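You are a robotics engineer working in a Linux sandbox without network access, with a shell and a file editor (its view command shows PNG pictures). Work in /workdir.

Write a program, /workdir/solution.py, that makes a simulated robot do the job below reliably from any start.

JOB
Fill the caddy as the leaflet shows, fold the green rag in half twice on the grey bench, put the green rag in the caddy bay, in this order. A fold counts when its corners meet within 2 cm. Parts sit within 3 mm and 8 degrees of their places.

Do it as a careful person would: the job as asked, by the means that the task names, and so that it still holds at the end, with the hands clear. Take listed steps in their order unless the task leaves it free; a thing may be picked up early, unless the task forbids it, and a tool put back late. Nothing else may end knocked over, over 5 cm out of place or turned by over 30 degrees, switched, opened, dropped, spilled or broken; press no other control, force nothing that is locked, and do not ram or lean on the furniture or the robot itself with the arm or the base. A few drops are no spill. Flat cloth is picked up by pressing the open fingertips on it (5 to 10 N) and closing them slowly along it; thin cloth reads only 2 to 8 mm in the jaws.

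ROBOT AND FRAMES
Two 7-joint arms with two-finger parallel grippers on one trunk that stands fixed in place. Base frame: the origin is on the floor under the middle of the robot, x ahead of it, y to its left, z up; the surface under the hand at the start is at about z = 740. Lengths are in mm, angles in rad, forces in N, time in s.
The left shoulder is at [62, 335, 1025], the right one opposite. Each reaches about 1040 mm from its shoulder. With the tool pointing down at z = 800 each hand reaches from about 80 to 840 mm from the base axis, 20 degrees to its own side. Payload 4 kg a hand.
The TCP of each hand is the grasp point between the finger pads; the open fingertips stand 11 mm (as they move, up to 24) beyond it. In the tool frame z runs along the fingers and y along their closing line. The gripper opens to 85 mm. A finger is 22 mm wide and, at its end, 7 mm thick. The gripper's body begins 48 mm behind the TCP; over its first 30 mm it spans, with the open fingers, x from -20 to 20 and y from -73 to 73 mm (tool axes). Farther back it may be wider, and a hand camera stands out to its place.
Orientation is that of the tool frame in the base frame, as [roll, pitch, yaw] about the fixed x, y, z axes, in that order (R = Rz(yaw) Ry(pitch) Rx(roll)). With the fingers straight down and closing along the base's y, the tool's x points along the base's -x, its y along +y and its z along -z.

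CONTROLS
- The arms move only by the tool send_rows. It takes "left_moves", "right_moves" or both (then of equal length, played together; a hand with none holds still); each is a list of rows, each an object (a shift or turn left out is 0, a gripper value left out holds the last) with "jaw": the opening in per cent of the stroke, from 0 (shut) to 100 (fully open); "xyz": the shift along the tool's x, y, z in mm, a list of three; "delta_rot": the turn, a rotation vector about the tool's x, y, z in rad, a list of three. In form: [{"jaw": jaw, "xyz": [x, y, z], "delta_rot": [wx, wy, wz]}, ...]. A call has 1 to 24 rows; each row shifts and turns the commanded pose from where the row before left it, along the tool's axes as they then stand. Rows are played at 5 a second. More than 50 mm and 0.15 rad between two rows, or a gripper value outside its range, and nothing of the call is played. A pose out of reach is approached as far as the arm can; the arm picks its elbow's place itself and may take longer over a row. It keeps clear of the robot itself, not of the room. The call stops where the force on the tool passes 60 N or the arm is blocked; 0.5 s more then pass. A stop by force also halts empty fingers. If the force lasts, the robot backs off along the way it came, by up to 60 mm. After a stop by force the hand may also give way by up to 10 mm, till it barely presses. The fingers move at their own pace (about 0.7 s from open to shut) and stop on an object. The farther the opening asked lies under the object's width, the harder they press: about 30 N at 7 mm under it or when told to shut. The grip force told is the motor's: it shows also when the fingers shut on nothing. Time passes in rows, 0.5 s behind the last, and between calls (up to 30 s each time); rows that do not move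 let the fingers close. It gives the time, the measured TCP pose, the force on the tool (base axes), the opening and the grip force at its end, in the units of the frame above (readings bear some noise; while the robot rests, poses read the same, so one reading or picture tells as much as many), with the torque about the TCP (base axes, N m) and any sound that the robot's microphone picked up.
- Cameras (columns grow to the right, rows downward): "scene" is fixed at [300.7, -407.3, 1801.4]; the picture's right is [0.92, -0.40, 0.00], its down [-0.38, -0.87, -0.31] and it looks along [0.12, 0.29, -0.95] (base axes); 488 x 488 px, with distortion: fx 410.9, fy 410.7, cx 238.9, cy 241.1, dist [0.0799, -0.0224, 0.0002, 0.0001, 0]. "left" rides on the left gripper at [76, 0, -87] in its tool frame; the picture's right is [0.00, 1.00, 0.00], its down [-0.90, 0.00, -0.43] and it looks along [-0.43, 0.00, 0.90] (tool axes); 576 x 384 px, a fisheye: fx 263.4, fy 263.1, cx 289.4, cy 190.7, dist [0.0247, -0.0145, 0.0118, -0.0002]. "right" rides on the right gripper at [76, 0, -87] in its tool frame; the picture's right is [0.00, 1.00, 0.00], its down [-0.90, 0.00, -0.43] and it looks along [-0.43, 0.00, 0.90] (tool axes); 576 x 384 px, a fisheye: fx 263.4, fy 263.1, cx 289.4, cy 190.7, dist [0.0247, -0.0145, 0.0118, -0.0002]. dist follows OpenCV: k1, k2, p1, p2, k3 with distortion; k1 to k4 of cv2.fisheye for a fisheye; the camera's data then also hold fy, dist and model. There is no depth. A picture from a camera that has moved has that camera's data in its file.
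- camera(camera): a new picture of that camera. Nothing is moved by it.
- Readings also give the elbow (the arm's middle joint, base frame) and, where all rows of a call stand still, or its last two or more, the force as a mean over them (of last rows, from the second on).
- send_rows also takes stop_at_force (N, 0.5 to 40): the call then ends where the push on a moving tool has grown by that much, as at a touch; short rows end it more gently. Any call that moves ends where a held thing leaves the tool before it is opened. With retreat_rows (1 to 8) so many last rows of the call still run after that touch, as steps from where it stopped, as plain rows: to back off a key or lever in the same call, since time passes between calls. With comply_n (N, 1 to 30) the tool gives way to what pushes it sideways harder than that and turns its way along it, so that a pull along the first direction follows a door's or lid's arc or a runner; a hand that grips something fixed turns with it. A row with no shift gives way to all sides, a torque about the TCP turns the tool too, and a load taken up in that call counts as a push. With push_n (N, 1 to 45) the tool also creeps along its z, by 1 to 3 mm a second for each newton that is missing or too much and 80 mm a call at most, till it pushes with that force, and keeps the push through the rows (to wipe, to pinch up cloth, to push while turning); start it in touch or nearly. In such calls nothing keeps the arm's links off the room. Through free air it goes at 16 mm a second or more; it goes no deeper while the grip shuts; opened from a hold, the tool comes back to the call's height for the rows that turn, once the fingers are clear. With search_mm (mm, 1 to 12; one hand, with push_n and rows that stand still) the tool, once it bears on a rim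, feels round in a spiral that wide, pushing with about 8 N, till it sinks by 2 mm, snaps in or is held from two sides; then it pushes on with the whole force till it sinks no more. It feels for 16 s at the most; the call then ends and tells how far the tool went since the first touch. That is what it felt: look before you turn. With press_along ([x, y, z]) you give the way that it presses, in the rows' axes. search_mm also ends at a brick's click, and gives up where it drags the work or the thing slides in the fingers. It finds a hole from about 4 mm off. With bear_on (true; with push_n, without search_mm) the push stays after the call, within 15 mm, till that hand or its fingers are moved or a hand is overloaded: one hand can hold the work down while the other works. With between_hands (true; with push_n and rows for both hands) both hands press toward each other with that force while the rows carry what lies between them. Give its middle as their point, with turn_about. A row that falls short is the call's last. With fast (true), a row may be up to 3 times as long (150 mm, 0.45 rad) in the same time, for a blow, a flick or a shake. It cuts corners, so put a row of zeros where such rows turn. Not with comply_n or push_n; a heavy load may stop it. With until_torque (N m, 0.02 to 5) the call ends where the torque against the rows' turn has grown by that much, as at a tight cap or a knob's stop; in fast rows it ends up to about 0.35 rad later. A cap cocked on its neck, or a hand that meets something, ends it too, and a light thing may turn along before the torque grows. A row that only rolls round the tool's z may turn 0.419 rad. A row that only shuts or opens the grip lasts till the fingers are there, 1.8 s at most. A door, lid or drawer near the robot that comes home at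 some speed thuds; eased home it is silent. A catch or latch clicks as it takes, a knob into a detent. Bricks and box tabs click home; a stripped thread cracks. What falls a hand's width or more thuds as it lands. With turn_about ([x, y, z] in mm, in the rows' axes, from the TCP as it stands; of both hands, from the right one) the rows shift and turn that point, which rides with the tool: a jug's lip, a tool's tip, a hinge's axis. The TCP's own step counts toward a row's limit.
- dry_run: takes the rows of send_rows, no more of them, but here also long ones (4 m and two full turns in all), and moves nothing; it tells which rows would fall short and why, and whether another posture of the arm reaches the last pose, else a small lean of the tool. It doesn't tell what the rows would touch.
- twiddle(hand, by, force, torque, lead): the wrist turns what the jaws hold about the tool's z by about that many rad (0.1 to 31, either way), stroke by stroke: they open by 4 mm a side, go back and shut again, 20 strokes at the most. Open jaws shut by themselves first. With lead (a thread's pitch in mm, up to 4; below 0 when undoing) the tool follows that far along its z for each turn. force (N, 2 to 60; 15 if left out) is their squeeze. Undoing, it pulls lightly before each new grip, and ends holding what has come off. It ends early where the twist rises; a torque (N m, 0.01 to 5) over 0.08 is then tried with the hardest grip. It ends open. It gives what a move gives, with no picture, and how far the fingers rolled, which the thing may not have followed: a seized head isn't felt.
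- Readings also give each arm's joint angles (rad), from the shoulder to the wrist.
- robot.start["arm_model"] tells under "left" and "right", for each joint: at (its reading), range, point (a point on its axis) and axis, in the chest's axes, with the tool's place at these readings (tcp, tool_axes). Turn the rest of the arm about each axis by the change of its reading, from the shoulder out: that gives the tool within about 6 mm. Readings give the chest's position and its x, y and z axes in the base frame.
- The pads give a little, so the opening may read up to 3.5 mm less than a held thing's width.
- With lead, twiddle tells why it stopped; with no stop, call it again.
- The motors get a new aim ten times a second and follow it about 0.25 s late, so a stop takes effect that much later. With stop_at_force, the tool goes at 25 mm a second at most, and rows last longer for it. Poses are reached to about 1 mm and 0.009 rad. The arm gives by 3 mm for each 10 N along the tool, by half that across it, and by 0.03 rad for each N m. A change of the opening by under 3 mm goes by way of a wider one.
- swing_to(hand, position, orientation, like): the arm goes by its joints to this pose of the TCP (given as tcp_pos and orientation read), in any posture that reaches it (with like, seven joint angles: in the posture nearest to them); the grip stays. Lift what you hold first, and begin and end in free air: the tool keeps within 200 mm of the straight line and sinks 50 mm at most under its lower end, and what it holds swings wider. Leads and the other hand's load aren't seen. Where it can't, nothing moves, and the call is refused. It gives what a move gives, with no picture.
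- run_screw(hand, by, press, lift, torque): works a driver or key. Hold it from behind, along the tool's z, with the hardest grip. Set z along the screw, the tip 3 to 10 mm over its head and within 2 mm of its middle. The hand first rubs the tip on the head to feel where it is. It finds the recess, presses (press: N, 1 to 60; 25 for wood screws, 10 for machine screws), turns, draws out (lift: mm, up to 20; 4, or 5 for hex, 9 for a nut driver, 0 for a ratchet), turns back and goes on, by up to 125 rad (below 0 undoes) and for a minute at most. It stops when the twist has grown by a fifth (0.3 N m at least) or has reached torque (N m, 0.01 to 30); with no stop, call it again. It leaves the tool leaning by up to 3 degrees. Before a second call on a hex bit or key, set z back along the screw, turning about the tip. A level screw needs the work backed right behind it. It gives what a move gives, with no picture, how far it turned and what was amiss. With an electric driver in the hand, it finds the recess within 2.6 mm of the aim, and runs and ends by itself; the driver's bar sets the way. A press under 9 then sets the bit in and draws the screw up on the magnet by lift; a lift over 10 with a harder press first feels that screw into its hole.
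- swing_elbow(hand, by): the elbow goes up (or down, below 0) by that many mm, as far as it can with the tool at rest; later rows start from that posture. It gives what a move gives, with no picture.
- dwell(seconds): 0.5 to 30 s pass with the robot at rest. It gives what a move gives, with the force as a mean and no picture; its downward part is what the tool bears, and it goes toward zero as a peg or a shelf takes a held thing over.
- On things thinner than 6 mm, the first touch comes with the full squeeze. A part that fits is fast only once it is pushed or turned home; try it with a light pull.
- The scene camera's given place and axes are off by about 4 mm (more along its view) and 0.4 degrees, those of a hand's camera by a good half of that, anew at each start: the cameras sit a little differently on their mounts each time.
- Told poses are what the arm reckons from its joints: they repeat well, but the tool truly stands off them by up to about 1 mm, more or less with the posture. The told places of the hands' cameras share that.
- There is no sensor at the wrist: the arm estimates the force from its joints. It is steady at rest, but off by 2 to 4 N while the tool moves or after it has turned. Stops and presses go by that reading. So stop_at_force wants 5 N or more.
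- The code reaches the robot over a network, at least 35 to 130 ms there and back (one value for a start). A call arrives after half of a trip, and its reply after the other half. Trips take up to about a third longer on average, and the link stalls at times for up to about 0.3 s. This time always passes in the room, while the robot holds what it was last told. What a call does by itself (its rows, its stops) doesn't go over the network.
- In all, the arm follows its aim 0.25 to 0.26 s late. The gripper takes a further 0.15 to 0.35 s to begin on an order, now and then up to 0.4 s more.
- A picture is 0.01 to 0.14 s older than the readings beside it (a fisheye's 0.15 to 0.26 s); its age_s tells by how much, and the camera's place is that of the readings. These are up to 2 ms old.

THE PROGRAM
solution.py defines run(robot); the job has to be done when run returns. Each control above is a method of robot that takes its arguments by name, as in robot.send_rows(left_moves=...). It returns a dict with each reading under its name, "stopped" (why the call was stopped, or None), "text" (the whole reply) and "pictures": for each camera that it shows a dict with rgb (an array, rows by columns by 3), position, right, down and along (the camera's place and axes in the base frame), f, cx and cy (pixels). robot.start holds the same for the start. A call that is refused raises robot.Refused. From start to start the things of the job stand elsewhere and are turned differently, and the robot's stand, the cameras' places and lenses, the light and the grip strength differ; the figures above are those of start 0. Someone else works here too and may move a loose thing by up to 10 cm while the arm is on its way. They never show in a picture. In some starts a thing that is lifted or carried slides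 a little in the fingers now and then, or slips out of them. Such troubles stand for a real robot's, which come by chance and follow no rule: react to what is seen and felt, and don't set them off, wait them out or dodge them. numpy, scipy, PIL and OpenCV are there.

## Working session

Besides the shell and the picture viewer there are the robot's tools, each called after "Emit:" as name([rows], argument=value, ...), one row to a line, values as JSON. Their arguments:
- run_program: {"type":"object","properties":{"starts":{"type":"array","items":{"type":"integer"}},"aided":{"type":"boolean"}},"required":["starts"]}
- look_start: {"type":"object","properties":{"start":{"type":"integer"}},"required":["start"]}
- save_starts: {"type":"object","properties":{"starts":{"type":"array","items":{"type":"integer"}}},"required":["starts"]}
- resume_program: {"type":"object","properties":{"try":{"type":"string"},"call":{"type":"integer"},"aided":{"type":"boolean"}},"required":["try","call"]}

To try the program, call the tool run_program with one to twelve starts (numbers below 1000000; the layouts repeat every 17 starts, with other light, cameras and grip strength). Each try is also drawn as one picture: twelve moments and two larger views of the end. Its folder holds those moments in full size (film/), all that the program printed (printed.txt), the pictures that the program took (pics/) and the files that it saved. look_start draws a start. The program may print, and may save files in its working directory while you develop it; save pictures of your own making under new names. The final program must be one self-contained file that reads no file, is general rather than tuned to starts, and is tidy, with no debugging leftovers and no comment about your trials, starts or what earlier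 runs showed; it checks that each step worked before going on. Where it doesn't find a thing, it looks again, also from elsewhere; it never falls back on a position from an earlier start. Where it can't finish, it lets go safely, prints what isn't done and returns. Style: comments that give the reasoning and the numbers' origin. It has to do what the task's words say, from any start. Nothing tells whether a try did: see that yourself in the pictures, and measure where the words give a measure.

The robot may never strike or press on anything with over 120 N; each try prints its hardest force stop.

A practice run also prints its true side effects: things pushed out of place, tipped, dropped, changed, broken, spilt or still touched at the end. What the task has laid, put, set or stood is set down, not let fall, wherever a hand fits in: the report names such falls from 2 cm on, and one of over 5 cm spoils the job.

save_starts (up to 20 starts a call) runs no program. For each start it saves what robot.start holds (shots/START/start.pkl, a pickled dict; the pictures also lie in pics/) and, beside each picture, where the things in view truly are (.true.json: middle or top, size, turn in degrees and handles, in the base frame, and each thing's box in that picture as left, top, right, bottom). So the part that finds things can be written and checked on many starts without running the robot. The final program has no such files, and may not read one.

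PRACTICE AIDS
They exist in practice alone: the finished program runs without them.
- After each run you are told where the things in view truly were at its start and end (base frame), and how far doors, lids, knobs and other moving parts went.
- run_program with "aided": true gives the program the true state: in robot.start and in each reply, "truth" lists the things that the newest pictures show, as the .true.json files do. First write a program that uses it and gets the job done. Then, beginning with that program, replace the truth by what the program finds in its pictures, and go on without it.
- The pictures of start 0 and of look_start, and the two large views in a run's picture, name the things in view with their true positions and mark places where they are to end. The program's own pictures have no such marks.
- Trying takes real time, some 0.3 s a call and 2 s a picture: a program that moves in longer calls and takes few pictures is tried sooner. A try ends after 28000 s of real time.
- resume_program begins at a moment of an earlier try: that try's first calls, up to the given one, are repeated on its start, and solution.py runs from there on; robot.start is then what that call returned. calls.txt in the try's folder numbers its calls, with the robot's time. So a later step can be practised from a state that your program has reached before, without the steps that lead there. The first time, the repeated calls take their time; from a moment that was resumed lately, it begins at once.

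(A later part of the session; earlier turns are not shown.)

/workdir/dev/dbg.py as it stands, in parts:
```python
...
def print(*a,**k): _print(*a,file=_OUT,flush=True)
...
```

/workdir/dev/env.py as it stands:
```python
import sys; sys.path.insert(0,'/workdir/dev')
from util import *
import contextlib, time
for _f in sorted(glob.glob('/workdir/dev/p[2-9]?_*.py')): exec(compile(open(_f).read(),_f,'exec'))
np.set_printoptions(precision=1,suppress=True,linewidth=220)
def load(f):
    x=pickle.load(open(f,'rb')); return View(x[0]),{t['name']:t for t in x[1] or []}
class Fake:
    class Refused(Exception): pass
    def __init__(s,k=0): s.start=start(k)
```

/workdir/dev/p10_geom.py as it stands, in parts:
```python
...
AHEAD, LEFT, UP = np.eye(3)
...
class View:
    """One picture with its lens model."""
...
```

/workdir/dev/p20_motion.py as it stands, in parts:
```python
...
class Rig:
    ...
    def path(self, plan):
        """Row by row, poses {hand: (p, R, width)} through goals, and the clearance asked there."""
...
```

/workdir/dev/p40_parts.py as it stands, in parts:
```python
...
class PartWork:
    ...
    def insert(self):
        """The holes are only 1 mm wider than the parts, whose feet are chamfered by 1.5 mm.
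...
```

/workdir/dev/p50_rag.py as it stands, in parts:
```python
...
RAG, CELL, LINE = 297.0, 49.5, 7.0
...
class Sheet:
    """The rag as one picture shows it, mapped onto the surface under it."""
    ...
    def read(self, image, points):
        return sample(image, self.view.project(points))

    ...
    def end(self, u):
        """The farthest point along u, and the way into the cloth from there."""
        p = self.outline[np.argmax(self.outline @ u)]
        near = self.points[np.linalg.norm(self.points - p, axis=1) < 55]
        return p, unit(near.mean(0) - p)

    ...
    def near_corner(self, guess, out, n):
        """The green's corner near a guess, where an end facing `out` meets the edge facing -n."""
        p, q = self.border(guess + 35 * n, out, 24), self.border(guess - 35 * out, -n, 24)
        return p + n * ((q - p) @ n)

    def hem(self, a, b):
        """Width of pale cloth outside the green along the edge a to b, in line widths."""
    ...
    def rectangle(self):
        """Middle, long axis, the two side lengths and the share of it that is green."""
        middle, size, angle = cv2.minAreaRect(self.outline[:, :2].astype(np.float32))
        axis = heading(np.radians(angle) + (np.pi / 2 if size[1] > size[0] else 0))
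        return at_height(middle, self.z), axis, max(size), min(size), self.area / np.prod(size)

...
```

View /workdir/runs/052_start11/film.png

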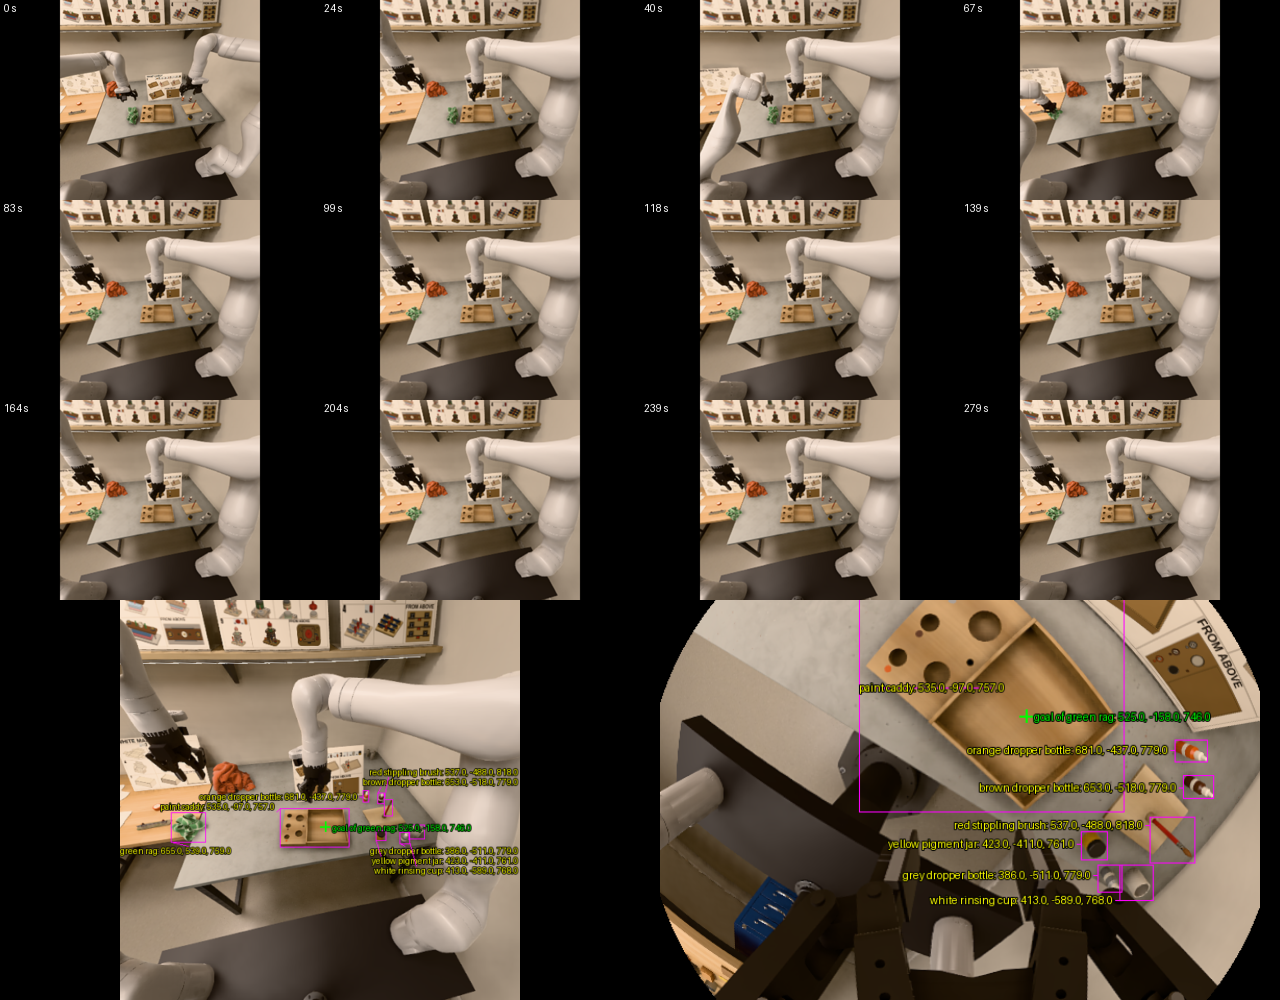

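```bash
cd /workdir/dev; export OMP_NUM_THREADS=1; cat > ../tmp/f1.py <<'E'
import sys,json,re,glob; import numpy as np
for f in sorted(sum([glob.glob(f'/workdir/runs/{r}_start*/out.txt') for r in sys.argv[1:]],[])):
    ls=open(f).read().split('\n'); recs=None
    for i,l in enumerate(ls):
        if 'FOLD1' in l and i+2<len(ls) and 'laid' in ls[i+2]:
            n0=int(re.match(r'\[(\d+)',l)[1]); n=int(re.match(r'\[(\d+)',ls[i+2])[1])
            recs=recs or [json.loads(x) for x in open(f.replace('out.txt','log.jsonl'))]
            def C(k):
                t=[t for t in recs[k-1]['truth'] if t['name']=='green rag']; return np.array(t[0]['own_corners'])
            h=C(n-1); end=C(n); rel=C(n+2); o=np.argsort(h[:,1]); out=[]
            for a,b in (o[:2],o[2:]):
                if end[a,2]<end[b,2] or (end[a,2]==end[b,2] and h[a,0]>h[b,0]): a,b=b,a
                tz=recs[n-2]['left_tcp_pos'][2]-24.5
                out.append(f"hang {tz-h[a,2]:.0f}/{tz-h[b,2]:.0f} dx {h[a,0]-h[b,0]:+.0f} dy {h[a,1]-h[b,1]:+.0f} land {end[b,0]-end[a,0]:+.0f},{end[a,1]-end[b,1]:+.0f} rel {rel[b,0]-rel[a,0]:+.0f},{rel[a,1]-rel[b,1]:+.0f}")
            print(f[14:25],l[l.index('at'):l.index(' z')],' | '.join(out))
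E
python3 ../tmp/f1.py 048 049 050 051 052
```

```text
050_start3/ at [137.6, 146.7] hang 127/130 dx -34 dy -4 land +10,+0 rel +9,+0 | hang 122/126 dx -29 dy -7 land +4,-3 rel +3,+0
051_start0/ at [142.1, 142.3] hang 129/132 dx +13 dy -6 land -26,-8 rel -25,-7 | hang 128/121 dx -27 dy +18 land +15,+20 rel +11,+9
051_start10 at [141.7, 142.5] hang 129/128 dx -28 dy -11 land +10,-5 rel +9,-5 | hang 127/128 dx -17 dy -13 land +6,-8 rel +7,-6
051_start11 at [144.3, 145.2] hang 127/130 dx -10 dy +4 land +5,+5 rel +0,+4 | hang 124/124 dx -9 dy +10 land +21,+3 rel +19,+3
051_start12 at [145.6, 147.9] hang 129/129 dx -7 dy +0 land +13,+0 rel +11,+0 | hang 130/130 dx -8 dy +3 land +9,+3 rel +8,+5
051_start14 at [144.2, 144.5] hang 127/130 dx -3 dy -3 land +6,-2 rel +4,-2 | hang 125/126 dx -26 dy -7 land +40,+6 rel +41,+5
051_start7/ at [127.4, 144.4] hang 122/125 dx -21 dy +14 land +24,+12 rel +15,+6 | hang 130/125 dx -20 dy +10 land +5,+10 rel +6,+8
052_start1/ at [87.2, 132.0] hang 129/121 dx -43 dy +6 land +27,+12 rel +25,+12 | hang 122/128 dx +0 dy -5 land -14,-6 rel -10,-5
052_start5/ at [147.7, 147.8] hang 127/126 dx -1 dy +0 land +9,-1 rel +8,-1 | hang 118/129 dx +5 dy -11 land -14,-9 rel -14,-8
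```

```bash
cd /workdir/dev; export OMP_NUM_THREADS=1; cat > ../tmp/e.py <<'E'
import sys,json,re; sys.path.insert(0,'/workdir/dev')
from env import *
for f in sorted(glob.glob('/workdir/runs/05*_start*/out.txt')):
    for l in open(f):
        m=re.match(r'\[\d+ v(\d+) .*HALF',l)
        if not m: continue
        pic,tr,rd=pickle.load(open(glob.glob(f.replace('out.txt',f'v{int(m[1]):03d}*'))[0],'rb'))
        sheet=Sheet(View(pic)); c=np.array([t for t in tr if t['name']=='green rag'][0]['own_corners'])
        middle,e,*_=sheet.rectangle(); e=e*np.sign(e[1]); n=np.cross(e,UP)
        free,taken=(sheet.near_corner(middle + way * RAG / 2 * e - RAG / 4 * n, way * e, n) for way in (-1, 1))
        o=np.argsort(c[:,1])
        print(f[14:25],'old %.2f new %.2f left %.2f'%(sheet.hem(free+115*n,free+5*n),sheet.hem(free+5*n,free+115*n),sheet.hem(taken+115*n,taken+5*n)),'true right-green',((c[o[:2]]-free)@e).round(),((c[o[:2]]-free)@n).round(),'left',((c[o[2:]]-taken)@e).round(),round((taken-free)@e))
E
python3 ../tmp/e.py; grep -h " off " ../runs/05*/out.txt | cut -c1-70
```

```text
050_start3/ old 0.38 new 0.67 left 0.19 true right-green [-8. -8.] [-8.  1.] left [-2. -2.] 281
051_start10 old 0.32 new -0.29 left 1.52 true right-green [-4.  1.] [-0.  9.] left [ 9. 15.] 280
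051_start11 old 0.18 new 0.60 left 0.05 true right-green [-10.  -6.] [2. 2.] left [6. 8.] 274
051_start12 old 0.28 new -0.23 left 1.40 true right-green [-2. -1.] [ 8. -3.] left [ 6. 12.] 285
051_start14 old 0.32 new -0.29 left 1.40 true right-green [-2.  0.] [-6. -2.] left [-9. -4.] 290
051_start7/ old 0.25 new 0.56 left 4.02 true right-green [-10.  -3.] [17.  2.] left [ 5. 13.] 273
052_start1/ old -0.03 new -0.22 left 4.95 true right-green [ 0. 13.] [16. -8.] left [11. 17.] 284
052_start5/ old 0.35 new -0.30 left 1.56 true right-green [0. 1.] [-7.  1.] left [ 5. 13.] 280
[175 v12 t=434] off moved-fixed [-6, -9, -10] max 14 x [-7, 0, 3, 3] y
[189 v13 t=466] off moved-fixed [-6, -12, -6] max 26 x [-6, -1, 10, -4
[132 v10 t=315] off moved-fixed [2, 6, -8] max 12 x [-1, -1, -2, 5] y 
[146 v11 t=349] off moved-fixed [0, 0, 6] max 11 x [-4, 5, 4, -4] y [-
[153 v10 t=367] off moved-fixed [-4, -3, -4] max 18 x [-1, 11, -7, -2]
[149 v11 t=359] off moved-fixed [2, 10, -2] max 16 x [0, 6, -4, -2] y 
[141 v10 t=313] off moved-fixed [-4, 14, -13] max 17 x [-2, -4, 0, 6] 
[151 v11 t=352] off moved-fixed [7, -7, -14] max 14 x [8, 0, -6, 0] y 
[143 v10 t=338] off moved-fixed [0, 24, -2] max 39 x [0, -12, 12, 0] y
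[145 v10 t=329] off moved-fixed [-2, 11, -2] max 19 x [-8, -4, 2, 10] 
```

```bash
cd /workdir/dev; ls -la . old; wc -l *.py; cat p10_geom.py p20_motion.py
```

```text
.:
total 248
drwxr-xr-x 3 agent agent  4096 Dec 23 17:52 .
drwxr-xr-x 8 agent agent  4096 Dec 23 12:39 ..
-rw-r--r-- 1 agent agent  1543 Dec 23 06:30 arm.py
-rw-r--r-- 1 agent agent  1061 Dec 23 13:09 data.py
-rw-r--r-- 1 agent agent  2614 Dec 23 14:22 dbg.py
-rw-r--r-- 1 agent agent  1978 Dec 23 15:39 dbg_parts.py
-rw-r--r-- 1 agent agent  2133 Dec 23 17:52 dbg_rag.py
-rw-r--r-- 1 agent agent   239 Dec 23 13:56 ed.py
-rw-r--r-- 1 agent agent   436 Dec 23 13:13 env.py
-rw-r--r-- 1 agent agent  2679 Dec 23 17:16 fake.py
-rw-r--r-- 1 agent agent  1719 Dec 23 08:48 layouts.py
-rw-r--r-- 1 agent agent   735 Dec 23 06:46 lg.py
-rwxr-xr-x 1 agent agent   127 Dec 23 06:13 mk.sh
-rw-r--r-- 1 agent agent   829 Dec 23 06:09 mont.py
drwxr-xr-x 2 agent agent  4096 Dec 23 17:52 old
-rw-r--r-- 1 agent agent  7904 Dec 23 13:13 p10_geom.py
-rw-r--r-- 1 agent agent 16843 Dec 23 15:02 p20_motion.py
-rw-r--r-- 1 agent agent 11602 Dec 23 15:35 p30_sight.py
-rw-r--r-- 1 agent agent  8923 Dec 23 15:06 p35_things.py
-rw-r--r-- 1 agent agent  9814 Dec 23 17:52 p38_site.py
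-rw-r--r-- 1 agent agent 15746 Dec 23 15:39 p40_parts.py
-rw-r--r-- 1 agent agent 31484 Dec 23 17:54 p50_rag.py
-rw-r--r-- 1 agent agent  8716 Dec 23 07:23 r2.py
-rw-r--r-- 1 agent agent  2661 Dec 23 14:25 replay.py
-rw-r--r-- 1 agent agent  1741 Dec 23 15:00 state.py
-rw-r--r-- 1 agent agent   987 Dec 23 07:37 sum.py
-rw-r--r-- 1 agent agent  1713 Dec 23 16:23 t_drag.py
-rw-r--r-- 1 agent agent   859 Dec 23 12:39 t_fold2.py
-rw-r--r-- 1 agent agent  1773 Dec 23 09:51 t_guard.py
-rw-r--r-- 1 agent agent   275 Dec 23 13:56 t_parts.py
-rw-r--r-- 1 agent agent  1025 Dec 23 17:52 t_rag.py
-rw-r--r-- 1 agent agent  1193 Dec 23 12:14 t_scoop.py
-rw-r--r-- 1 agent agent  1477 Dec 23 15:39 t_site.py
-rw-r--r-- 1 agent agent   487 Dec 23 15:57 t_stow.py
-rw-r--r-- 1 agent agent  1776 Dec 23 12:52 t_survey.py
-rw-r--r-- 1 agent agent  1172 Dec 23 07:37 tops.py
-rw-r--r-- 1 agent agent  1277 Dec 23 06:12 util.py
-rw-r--r-- 1 agent agent    17 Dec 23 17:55 var.py
-rwxr-xr-x 1 agent agent   108 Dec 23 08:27 var.sh

old:
total 300
drwxr-xr-x 2 agent agent  4096 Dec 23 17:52 .
drwxr-xr-x 3 agent agent  4096 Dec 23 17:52 ..
-rw-r--r-- 1 agent agent  1652 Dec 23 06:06 base0.py
-rw-r--r-- 1 agent agent  2614 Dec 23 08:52 dbg.py
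-rw-r--r-- 1 agent agent  1126 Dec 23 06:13 e1.py
-rw-r--r-- 1 agent agent  2299 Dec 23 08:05 e10.py
-rw-r--r-- 1 agent agent  1242 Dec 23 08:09 e10b.py
-rw-r--r-- 1 agent agent  1077 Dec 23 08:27 e11.py
-rw-r--r-- 1 agent agent  1241 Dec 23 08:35 e12.py
-rw-r--r-- 1 agent agent  1950 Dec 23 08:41 e13.py
-rw-r--r-- 1 agent agent  1724 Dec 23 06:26 e2.py
-rw-r--r-- 1 agent agent  1390 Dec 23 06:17 e3.py
-rw-r--r-- 1 agent agent  1594 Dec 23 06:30 e4.py
-rw-r--r-- 1 agent agent   974 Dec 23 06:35 e5.py
-rw-r--r-- 1 agent agent  1408 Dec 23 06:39 e6.py
-rw-r--r-- 1 agent agent  3807 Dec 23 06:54 e7.py
-rw-r--r-- 1 agent agent  1833 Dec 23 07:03 e8.py
-rw-r--r-- 1 agent agent  6391 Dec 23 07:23 e9.py
-rw-r--r-- 1 agent agent  2031 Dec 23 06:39 ex.py
-rw-r--r-- 1 agent agent  7610 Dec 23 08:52 p20_motion.py
-rw-r--r-- 1 agent agent 33885 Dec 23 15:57 p50_rag_Z.py
-rw-r--r-- 1 agent agent 32804 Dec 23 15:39 p50_rag_v2.py
-rw-r--r-- 1 agent agent 33343 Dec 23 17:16 p50_rag_v3.py
-rw-r--r-- 1 agent agent 30895 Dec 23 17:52 p50_rag_v4.py
-rw-r--r-- 1 agent agent 24029 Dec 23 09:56 p50_v1.py
-rw-r--r-- 1 agent agent 29719 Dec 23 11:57 p50_v2.py
-rw-r--r-- 1 agent agent  3708 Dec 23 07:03 r1.py
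-rw-r--r-- 1 agent agent  8716 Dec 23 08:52 r2.py
     1 arm.py
    15 data.py
    46 dbg.py
    21 dbg_parts.py
    32 dbg_rag.py
     4 ed.py
    10 env.py
    36 fake.py
    28 layouts.py
    13 lg.py
    16 mont.py
   199 p10_geom.py
   359 p20_motion.py
   239 p30_sight.py
   184 p35_things.py
   190 p38_site.py
   330 p40_parts.py
   617 p50_rag.py
   178 r2.py
    46 replay.py
    19 state.py
    14 sum.py
    30 t_drag.py
    14 t_fold2.py
    33 t_guard.py
     6 t_parts.py
    22 t_rag.py
    20 t_scoop.py
    11 t_site.py
    10 t_stow.py
    27 t_survey.py
    22 tops.py
    26 util.py
     1 var.py
  2819 total
import contextlib
import functools
import itertools

import cv2
import numpy as np
from scipy import ndimage
from scipy.optimize import least_squares
from scipy.spatial.transform import Rotation

AHEAD, LEFT, UP = np.eye(3)
BENCH = 740.0  # height of the bench top, as the task tells it


# ---------------------------------------------------------------- geometry

def unit(v):
    v = np.asarray(v, float)
    return v / max(np.linalg.norm(v), 1e-12)


def norm(v):
    return float(np.linalg.norm(v))


def wrap(angle):
    return (angle + np.pi) % (2 * np.pi) - np.pi


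def heading(angle):
    return np.array([np.cos(angle), np.sin(angle), 0.0])


def angle_of(v):
    return float(np.arctan2(v[1], v[0]))


def at_height(p, z):
    return np.array([p[0], p[1], z], float)


def turn(rotvec):
    return cv2.Rodrigues(np.asarray(rotvec, float))[0]


def rotvec_of(R):
    return Rotation.from_matrix(R).as_rotvec()


def tool_down(side, lean=0.0, roll=0.0):
    """Tool axes with the fingers down and the camera towards heading `side`.

    `lean` tips the wrist towards the camera's side, `roll` towards tool y.
    """
    x = heading(side)
    R = np.column_stack([x, np.cross(-UP, x), -UP])
    return R @ turn([0, -lean, 0]) @ turn([roll, 0, 0])


class View:
    """One picture with its lens model."""

    def __init__(self, pic, mount=np.zeros(6)):
        self.rgb = np.ascontiguousarray(pic["rgb"])
        self.h, self.w = self.rgb.shape[:2]
        u, _, vt = np.linalg.svd(np.column_stack([pic["right"], pic["down"], pic["along"]]))
        self.told = np.array(pic["position"], float), u @ vt
        self.remount(mount)
        self.f = np.array([pic["f"], pic.get("fy", pic["f"])], float)
        self.c = np.array([pic["cx"], pic["cy"]], float)
        self.fisheye = pic.get("model") == "fisheye"
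        self.k = np.array(pic.get("dist", np.zeros(5)), float)
        # 1 where the room shows: inside the lens's circle and not behind the robot.
        self.clear = (cv2.blur(self.rgb.max(2), (5, 5)) > 3).astype(np.float32)

    def remount(self, mount):
        """Correct the told place by a shift and a turn in the camera's own axes."""
        pos, R = self.told
        self.pos, self.R = pos + R @ mount[:3], R @ turn(mount[3:])

    def _bend(self, t):
        k, s = self.k, t * t
        if self.fisheye:
            return t * (1 + s * (k[0] + s * (k[1] + s * (k[2] + s * k[3]))))
        return t * (1 + s * (k[0] + s * (k[1] + s * k[4])))

    def project(self, points):
        q = (np.asarray(points, float) - self.pos) @ self.R
        r = np.maximum(np.hypot(q[..., 0], q[..., 1]), 1e-9)
        t = np.minimum(np.arctan2(r, q[..., 2]), 1.6 if self.fisheye else 1.1)
        t = self._bend(t if self.fisheye else np.tan(t))
        return q[..., :2] * (t / r)[..., None] * self.f + self.c

    def rays(self, pixels):
        m = (np.asarray(pixels, float) - self.c) / self.f
        r = np.maximum(np.hypot(m[..., 0], m[..., 1]), 1e-9)
        t = r.copy()
        for _ in range(6):
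            t = t * r / self._bend(t)
        t = t if self.fisheye else np.arctan(t)
        d = np.concatenate([m * (np.sin(t) / r)[..., None], np.cos(t)[..., None]], -1)
        return d @ self.R.T

    def on_plane(self, pixels, z):
        d = self.rays(pixels)
        return self.pos + d * ((z - self.pos[2]) / np.minimum(d[..., 2], -1e-3))[..., None]

    def hide(self, balls, margin=10):
        """Mark what balls (x, y, z, radius) cover, and a margin (px) round it."""
        for ball in balls:
            ray = ball[:3] - self.pos
            if ray @ self.R[:, 2] > 0.35 * norm(ray) and norm(ray) > 1.5 * ball[3]:
                radius = self.f[0] * np.arcsin(ball[3] / norm(ray)) + margin
                cv2.circle(self.clear, self.project(ball[:3]).astype(int).tolist(), int(radius), 0, -1)

    def smooth(self):
        return cv2.GaussianBlur(self.rgb.astype(np.float32), (0, 0), 0.7)

    def tone(self):
        """Colour against the bench's: log ratios red/green and blue/green, and log brightness.

        Cast and exposure differ from camera to camera and the light falls off
        across the bench, so brightness is taken against the bench nearby.
        """
        red, green, blue = np.moveaxis(np.log(self.smooth + 40), 2, 0)
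        tone = np.dstack([red - green, blue - green, (red + green + blue) / 3])
        spots = self.on_plane(np.dstack(np.meshgrid(np.arange(0, self.w, 4), np.arange(0, self.h, 4))), BENCH)
        small = tone[::4, ::4]
        bench = (np.abs(spots[..., :2] - [540, -120]) < [190, 500]).all(2) & (self.clear[::4, ::4] > 0)
        grey = np.array([0, 0, 5.1])
        for within in ([0.13, 0.16, 0.6], [0.06, 0.07, 0.45], [0.04, 0.05, 0.35]):
            like = bench & (np.abs(small - grey) < within).all(2)
            grey = np.median(small[like], axis=0) if like.sum() > 30 else grey
        weight = like.astype(np.float32)
        light = cv2.GaussianBlur(weight * (small[..., 2] - grey[2]), (0, 0), 12)
        light /= cv2.GaussianBlur(weight, (0, 0), 12) + 0.01
        tone[..., 2] -= cv2.resize(light, (self.w, self.h))
        return (tone - grey).astype(np.float32)


def sample(image, pixels):
    """Bilinear values of an image at an array of (column, row) places."""
    pixels = np.asarray(pixels, np.float32)
    flat = pixels.reshape(-1, 2)
    width = 1024  # cv2.remap takes no map side of 32767 or more
    padded = np.zeros(((len(flat) // width + 1) * width, 2), np.float32)
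    padded[:len(flat)] = flat
    out = cv2.remap(image, padded.reshape(-1, width, 2), None, cv2.INTER_LINEAR)
    out = out.reshape((-1,) + image.shape[2:])[:len(flat)]
    return out.reshape(pixels.shape[:-1] + image.shape[2:])


class Arm:
    """Kinematics of one arm from the model that the robot tells."""

    def __init__(self, model, chest, chest_axes):
        C = np.array(chest_axes, float).T
        self.q0 = np.array(model["at"], float)
        self.range = np.array(model["range"], float)
        self.points = np.array(model["point"], float) @ C.T + chest
        self.axes = np.array([unit(a) for a in model["axis"]]) @ C.T
        self.tcp = C @ np.array(model["tcp"], float) + chest
        u, _, vt = np.linalg.svd(C @ np.array(model["tool_axes"], float).T)
        self.tool = u @ vt

    def forward(self, q):
        """TCP, tool axes, and each joint's point and axis."""
        R, t = np.eye(3), np.zeros(3)
        points, axes = np.empty((7, 3)), np.empty((7, 3))
        for i in range(7):
            points[i], axes[i] = R @ self.points[i] + t, R @ self.axes[i]
            step = turn(axes[i] * (q[i] - self.q0[i]))
            R, t = step @ R, step @ (t - points[i]) + points[i]
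        return R @ self.tcp + t, R @ self.tool, points, axes

    def solve(self, p, R, q, upright=0.0, steps=40):
        """Joint angles near q for a pose, or None.

        With `upright` the spare freedom is used to raise the elbow.
        """
        q = np.array(q, float)
        low, high = self.range[:, 0] + 0.04, self.range[:, 1] - 0.04
        for i in range(steps):
            at, axes_at, points, axes = self.forward(q)
            error = np.concatenate([(p - at) / 300, cv2.Rodrigues(R @ axes_at.T)[0].ravel()])
            free = upright if i < steps - 8 else 0.0
            if norm(error) < 1e-3 and not free:
                return q
            J = np.vstack([np.cross(axes, at - points).T / 300, axes.T])
            inverse = J.T @ np.linalg.inv(J @ J.T + 1e-3 * np.eye(6))
            dq = inverse @ error
            if free:
                rise = np.zeros(7)
                rise[:3] = np.cross(axes[:3], points[3] - points[:3])[:, 2] / 300
                dq += free * (np.eye(7) - inverse @ J) @ rise
            q = np.clip(q + dq * min(1.0, 0.4 / max(np.abs(dq).max(), 1e-9)), low, high)
        return None


# --------------------------------------------------------------- obstacles

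class Box:
    def __init__(self, foot, size, axes=np.eye(3)):
        self.half, self.axes = np.array(size, float) / 2, axes
        self.middle = foot + axes[:, 2] * self.half[2]

    def distance(self, points):
        d = np.abs((points - self.middle) @ self.axes) - self.half
        return np.linalg.norm(np.maximum(d, 0), axis=-1) + np.minimum(d.max(-1), 0)


class Rod:
    def __init__(self, foot, axis, length, radius):
        self.axis, self.half, self.radius = axis, length / 2, radius
        self.middle = foot + axis * self.half

    def distance(self, points):
        along = (points - self.middle) @ self.axis
        out = np.linalg.norm(points - self.middle - along[..., None] * self.axis, axis=-1)
        a, b = np.abs(along) - self.half, out - self.radius
        return np.hypot(np.maximum(a, 0), np.maximum(b, 0)) + np.minimum(np.maximum(a, b), 0)


class Room:
    """What is known to stand about, as named lists of solids."""

    def __init__(self):
        self.solids = {}

    def gap(self, balls, touching=()):
        """Least distance of balls (x, y, z, radius) from the solids, and whose it is."""
        gaps = [(float((solid.distance(balls[..., :3]) - balls[..., 3]).min()), name)
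                for name, solids in self.solids.items() if name not in touching
                for solid in solids]
        return min(gaps, default=(np.inf, None))


# ------------------------------------------------------------------ motion

class Trouble(Exception):
    """A step went wrong in a way that calls for a new look and a new try."""


class Blocked(Trouble):
    """A move cannot be made; nothing has moved."""


def toward(way, angle):
    """The level rotation vector that tips fingers which point down towards a way."""
    return np.cross(way, UP) * angle


def split_pose(R):
    """Tool axes as (level rotation vector that tips the tool, camera side)."""
    axis = np.cross(-UP, R[:, 2])
    tip = unit(axis) * np.arctan2(norm(axis), -R[2, 2])
    return tip, angle_of(turn(-tip) @ R[:, 0])


def join_pose(tip, side):
    return turn(tip) @ tool_down(side)


def finger_length(width):
    """How far the fingertips stand beyond the TCP: 11 mm open, 24 mm shut, on an arc."""
    return float(np.interp(width, [0, 20, 42, 65, 85], [24.5, 24, 22.5, 18, 11]))


def gripper_balls(width):
    """The hand as balls (x, y, z, radius) in the tool frame, fingers first."""
    end, y = finger_length(width), width / 2
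    half = [(x, y + 3.5, end - d, 3.5) for x in (-7.5, 0, 7.5) for d in (3.5, 11, 19, 27, 35)]
    for x in (-7, 7):  # the links bulge outwards behind the 38 mm long pads
        half += [(x, y + 8, end - 46, 9), (x, y + 17, end - 61, 13), (x, y / 2 + 35, end - 78, 14),
                 (x, 54, -78, 17)]
    half += [(0, 24, -68, 20), (56, 25, -153, 29)]
    body = [(0, 0, -68, 20), (0, 0, -108, 41), (0, 0, -145, 41), (0, 0, -185, 39),
            (0, 0, -225, 39), (0, 0, -265, 41), (0, 0, -310, 48),
            (83, 0, -100, 21), (55, 0, -115, 20), (56, 0, -153, 29), (-45, 0, -104, 21)]
    half = np.array(half, float)
    return np.vstack([half, half * [1, -1, 1, 1], body])


class Goal:
    """A pose that a hand passes, with the speed (mm/s), opening and clearance of the way there."""

    def __init__(self, p, R=None, jaw=None, speed=220.0, clearance=None):
        self.p, self.R, self.jaw, self.speed = np.array(p, float), R, jaw, speed
        self.clearance = clearance


class Hand:
    STROKE = 85.0
    UPPER, FORE, WRIST = 420.8, 314.4, 309.5  # link lengths of the told arm model
    SHUT = finger_length(0)

    def __init__(self, rig, name):
        self.rig, self.name = rig, name
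        start = rig.robot.start
        self.arm = Arm(start["arm_model"][name], np.array(start["chest position"]),
                       start["chest axes"])
        self.shoulder = self.arm.points[1]
        self.mount = np.zeros(6)  # how its camera sits off the told place
        self.load = np.empty((0, 4))  # what it holds, as balls in the tool frame

    def read(self, key):
        return np.array(self.rig.readings[f"{self.name}_{key}"], float)

    p = property(lambda self: self.read("tcp_pos"))
    R = property(lambda self: Rotation.from_euler("xyz", self.read("orientation")).as_matrix())
    q = property(lambda self: self.read("joint angles"))
    force = property(lambda self: self.read("force"))
    width = property(lambda self: float(self.read("gripper_width")))
    tip = property(lambda self: self.p + self.SHUT * self.R[:, 2])
    side = property(lambda self: split_pose(self.R)[1])

    def bearing(self, p):
        return angle_of(np.asarray(p) - self.shoulder)

    def elbow(self, wrist):
        """The elbow's highest place for a place of the wrist."""
        line = wrist - self.shoulder
        d = np.clip(norm(line), 150, self.UPPER + self.FORE - 1)
        along = (d * d + self.UPPER ** 2 - self.FORE ** 2) / (2 * d)
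        u = unit(line)
        return self.shoulder + along * u + np.sqrt(self.UPPER ** 2 - along ** 2) * unit(UP - u[2] * u)

    def ease(self, p, R):
        """Least margin (rad) that the elbow-up posture keeps at a pose.

        Outside it the wrist flips over or a joint meets its stop (the told
        ranges, less a little), and the arm then swings its elbow into the room.
        """
        wrist = p - self.WRIST * R[:, 2]
        line = wrist - self.shoulder
        if not 200 < norm(line) < self.UPPER + self.FORE - 1:
            return -1.0
        elbow = self.elbow(wrist)
        along = unit(wrist - elbow)
        across = heading(angle_of(line) + np.pi / 2)
        fold = np.arccos(along @ unit(elbow - self.shoulder))
        bend = np.arccos(np.clip(R[:, 2] @ along, -1, 1))
        swivel = np.arctan2(R[:, 2] @ across, R[:, 2] @ np.cross(across, along))
        roll = np.arctan2(along @ R[:, 1], along @ R[:, 0])
        return float(min(fold - 0.4, 2.4 - fold, bend - 0.25, 1.97 - bend, 1.5 - abs(swivel),
                         2.75 - abs(roll), (norm(line[:2]) - 130) / 200))

    def posture(self, p, R):
        """The elbow-up joint angles for a pose, or None if it is out of reach."""
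        seed = [self.arm.axes[0, 2] * self.bearing(p - self.WRIST * R[:, 2]),
                0.6, 0.0, 1.3, 0.0, 1.2, 0.0]
        _, axes, _, joint_axes = self.arm.forward(seed)
        seed[6] = np.sign(joint_axes[6, 2]) * wrap(split_pose(R)[1] - split_pose(axes)[1])
        return self.arm.solve(p, R, seed, upright=0.5)

    def balls(self, p, R, width, elbow=None, laden=True):
        """Hand, load and arm as balls in the base frame; the elbow is up unless it is given."""
        hand = np.vstack([gripper_balls(width)] + [self.load] * laden)
        hand[:, :3] = p + hand[:, :3] @ R.T
        wrist = p - self.WRIST * R[:, 2]
        elbow = self.elbow(wrist) if elbow is None else elbow
        return np.vstack([hand, np.linspace([*wrist, 46], [*elbow, 50], 8),
                          np.linspace([*elbow, 52], [*self.shoulder, 52], 9)])

    body = property(lambda self: self.balls(self.p, self.R, self.width, self.read("elbow")))

    def raise_elbow(self):
        """Move by move the elbow drifts sideways, in the end into the wall."""
        if norm(self.read("elbow") - self.elbow(self.p - self.WRIST * self.R[:, 2])) > 70:
            with contextlib.suppress(Trouble):
                self.rig.call("swing_elbow", hand=self.name, by=200)

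    def least_lean(self, place, side, along=None, tilt=np.zeros(3)):
        """The most upright pose with this camera side that the arm takes easily.

        `place` gives the TCP for given tool axes. The tool is tipped by `tilt`
        and leans in the upright plane of heading `along` (else of the shoulder).
        """
        along = self.bearing(place(tool_down(side))) if along is None else along
        for lean in sorted(np.arange(-0.9, 0.91, 0.03), key=abs):
            R = join_pose(tilt + toward(heading(along), lean), side)
            if self.ease(place(R), R) > 0.08:
                return place(R), R
        raise Blocked(f"the {self.name} hand cannot reach {np.round(place(tool_down(side)))}")

    def tip_at(self, point, side=None, speed=200.0, jaw=None, **leaning):
        """The goal that brings the shut fingertips to a point."""
        pose = self.least_lean(lambda R: point - self.SHUT * R[:, 2],
                               self.side if side is None else side, **leaning)
        return Goal(*pose, jaw=jaw, speed=speed)

    def shifted(self, by, speed=200.0, jaw=None):
        """The goal that shifts the fingertips and turns the tool no more than it must."""
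        try:
            return self.tip_at(self.tip + by, speed=speed, jaw=jaw, tilt=split_pose(self.R)[0])
        except Blocked:
            return Goal(self.p + by, jaw=jaw, speed=speed)

    def aim(self, target, distance, side):
        """The goal from which the camera sees a target clear of the fingers."""
        camera, sight = np.array([76, 0, -87.0]), np.array([-np.sin(0.1), 0, np.cos(0.1)])
        return Goal(*self.least_lean(lambda R: target - R @ (camera + distance * sight), side))

    def legs(self, goals):
        """Start and end of each leg as (place, tip, side).

        Turns go round the way that keeps the last joint off its stops, which
        lie where the camera faces the shoulder.
        """
        q = self.q
        _, R, _, axes = self.arm.forward(np.append(q[:6], 0.0))
        mid = self.bearing(self.p) + wrap(split_pose(R)[1] - self.bearing(self.p))
        wound = mid - q[6] * float(axes[6] @ R[:, 2])
        last = (self.p, split_pose(self.R)[0], wound + wrap(self.side - wound))
        out = []
        for goal in goals:
            tip, side = last[1:]
            if goal.R is not None:
                tip, side = split_pose(goal.R)
                mid = self.bearing(goal.p - self.WRIST * goal.R[:, 2])
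                near = last[2] + wrap(side - last[2])
                side = near if abs(near - last[2]) < 0.3 else mid + wrap(side - mid)
            out.append((last, (goal.p, tip, side)))
            last = out[-1][1]
        return out

    def go(self, *goals, **options):
        return self.rig.go({self: goals}, **options)

    def highest(self, p, R, limit):
        """The highest place over p, up to a limit, at which the arm still takes these axes."""
        places = (at_height(p, z) for z in np.arange(limit, p[2], -15))
        return next((place for place in places if self.ease(place, R) > 0), p)

    def travel(self, goal, jaw=None):
        """Go to a goal by the lowest way that is free: up, across and down."""
        self.raise_elbow()
        low, high = sorted((self.p[2], goal.p[2]))
        inner = at_height((self.p + goal.p) / 2 * [1, 0.7, 0], low)  # room to turn in, off the wall
        for clearance, detour, rise in itertools.product((12, 3), (0, 1), (0, 35, 80, 130, 190)):
            stops = [(inner, self.R), (inner, goal.R)] * detour + [(goal.p, goal.R)]
            route = [Goal(self.highest(self.p, self.R, high + rise), speed=150)]
            route += [Goal(self.highest(p, R, high + rise), R, jaw, clearance=clearance) for p, R in stops]
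            with contextlib.suppress(Blocked):
                return self.go(*route, Goal(goal.p, goal.R, speed=120))
        raise Blocked(f"the {self.name} hand finds no way to {np.round(goal.p)}")

    def view(self, target, distance, sides):
        """Look at a target with the camera on the first of these sides that can be reached."""
        for side in sides:
            with contextlib.suppress(Blocked):
                self.travel(self.aim(target, distance, side))
                return self.look()
        raise Blocked(f"the {self.name} hand cannot look at {np.round(target)}")

    def grip(self, width):
        return self.rig.send({self: [{"jaw": 100 * width / self.STROKE}]})

    def look(self):
        self.rig.wait(0.5)  # a picture is up to 0.26 s older than its pose
        view = View(self.rig.call("camera", camera=self.name)["pictures"][self.name], self.mount)
        view.hide(self.body[:len(gripper_balls(0))], 5)
        view.hide(next(hand for hand in self.rig.hands if hand is not self).body)
        return view


class Rig:
    """The robot: both hands, the latest readings and what it knows of the room."""

    def __init__(self, robot):
        self.robot = robot
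        self.readings = dict(robot.start)
        self.left, self.right = Hand(self, "left"), Hand(self, "right")
        self.hands = (self.left, self.right)
        self.room = Room()

    def call(self, control, **arguments):
        try:
            reply = getattr(self.robot, control)(**arguments)
        except self.robot.Refused as refusal:
            raise Trouble(f"{control} was refused: {refusal}") from None
        self.readings.update(reply)
        return reply

    def wait(self, seconds):
        self.call("dwell", seconds=seconds)

    def send(self, rows, **options):
        """Play rows, 24 to a call; gives the reason of a stop, or None."""
        for i in range(0, max(map(len, rows.values())), 24):
            moves = {hand.name + "_moves": r[i:i + 24] for hand, r in rows.items()}
            stopped = self.call("send_rows", **moves, **options)["stopped"]
            if stopped:
                return stopped
        return None

    def gap(self, moving, touching=()):
        """Least clearance, and from what, of the moving hands {hand: balls}."""
        a, b = (moving[hand] if hand in moving else hand.body for hand in self.hands)
        between = np.linalg.norm(a[:, None, :3] - b[:, :3], axis=2) - a[:, None, 3] - b[:, 3]
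        return min((float(between.min()) - 10, "other arm"),
                   self.room.gap(np.vstack(list(moving.values())), touching))

    def path(self, plan):
        """Row by row, poses {hand: (p, R, width)} through goals, and the clearance asked there."""
        legs = {hand: hand.legs(goals) for hand, goals in plan.items()}
        width = {hand: hand.width for hand in plan}
        for i in range(len(next(iter(plan.values())))):
            count = 1
            for hand, goals in plan.items():
                a, b = legs[hand][i]
                turning = np.hypot(norm(b[1] - a[1]), b[2] - a[2])
                step = min(goals[i].speed / 5, 48.0)  # 5 rows a second, 50 mm and 0.15 rad a row
                count = max(count, int(np.ceil(max(norm(b[0] - a[0]) / step, turning / 0.125))))
                width[hand] = width[hand] if goals[i].jaw is None else goals[i].jaw
            for t in np.arange(1, count + 1) / count:
                poses = {}
                for hand in plan:
                    p, tip, side = (a + t * (b - a) for a, b in zip(*legs[hand][i]))
                    poses[hand] = (p, join_pose(tip, side), width[hand])
                yield poses, next(iter(plan.values()))[i].clearance

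    def rows(self, plan, touching=()):
        """The rows for a plan; raises Blocked if hand or arm would hit something on it.

        The arm follows rows with the least turn of its joints, which foretells the elbow's way.
        """
        before = {hand: (hand.p, hand.R, hand.width) for hand in plan}
        joints = {hand: hand.q for hand in plan}
        least = min(self.gap({hand: hand.body for hand in plan}, touching)[0] - 1, 0)
        rows = {hand: [] for hand in plan}
        for poses, clearance in self.path(plan):
            moving = {}
            for hand, (p, R, width) in poses.items():
                q = hand.arm.solve(p, R, joints[hand])
                if q is None and clearance is not None:
                    raise Blocked("the way is out of reach")
                joints[hand] = joints[hand] if q is None else q
                moving[hand] = hand.balls(p, R, width, hand.arm.forward(joints[hand])[2][3])
                p0, R0, width0 = before[hand]
                row = {"xyz": (R0.T @ (p - p0)).tolist(), "delta_rot": rotvec_of(R0.T @ R).tolist()}
                rows[hand].append(row if width == width0 else {**row, "jaw": 100 * width / Hand.STROKE})
            gap, name = self.gap(moving, touching)
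            if gap < (least if clearance is None else clearance):
                raise Blocked(f"the way is blocked by the {name}")
            before = poses
        return rows

    def go(self, plan, touching=(), **options):
        """Lead one or both hands through their goals; gives the reason of a stop asked for."""
        stopped = self.send(self.rows(plan, touching), **options)
        if stopped and "stop_at_force" not in options:
            raise Trouble(stopped)
        if not stopped and any(norm(hand.p - goals[-1].p) > 25 for hand, goals in plan.items()):
            raise Trouble("a move fell short")
        return stopped
```

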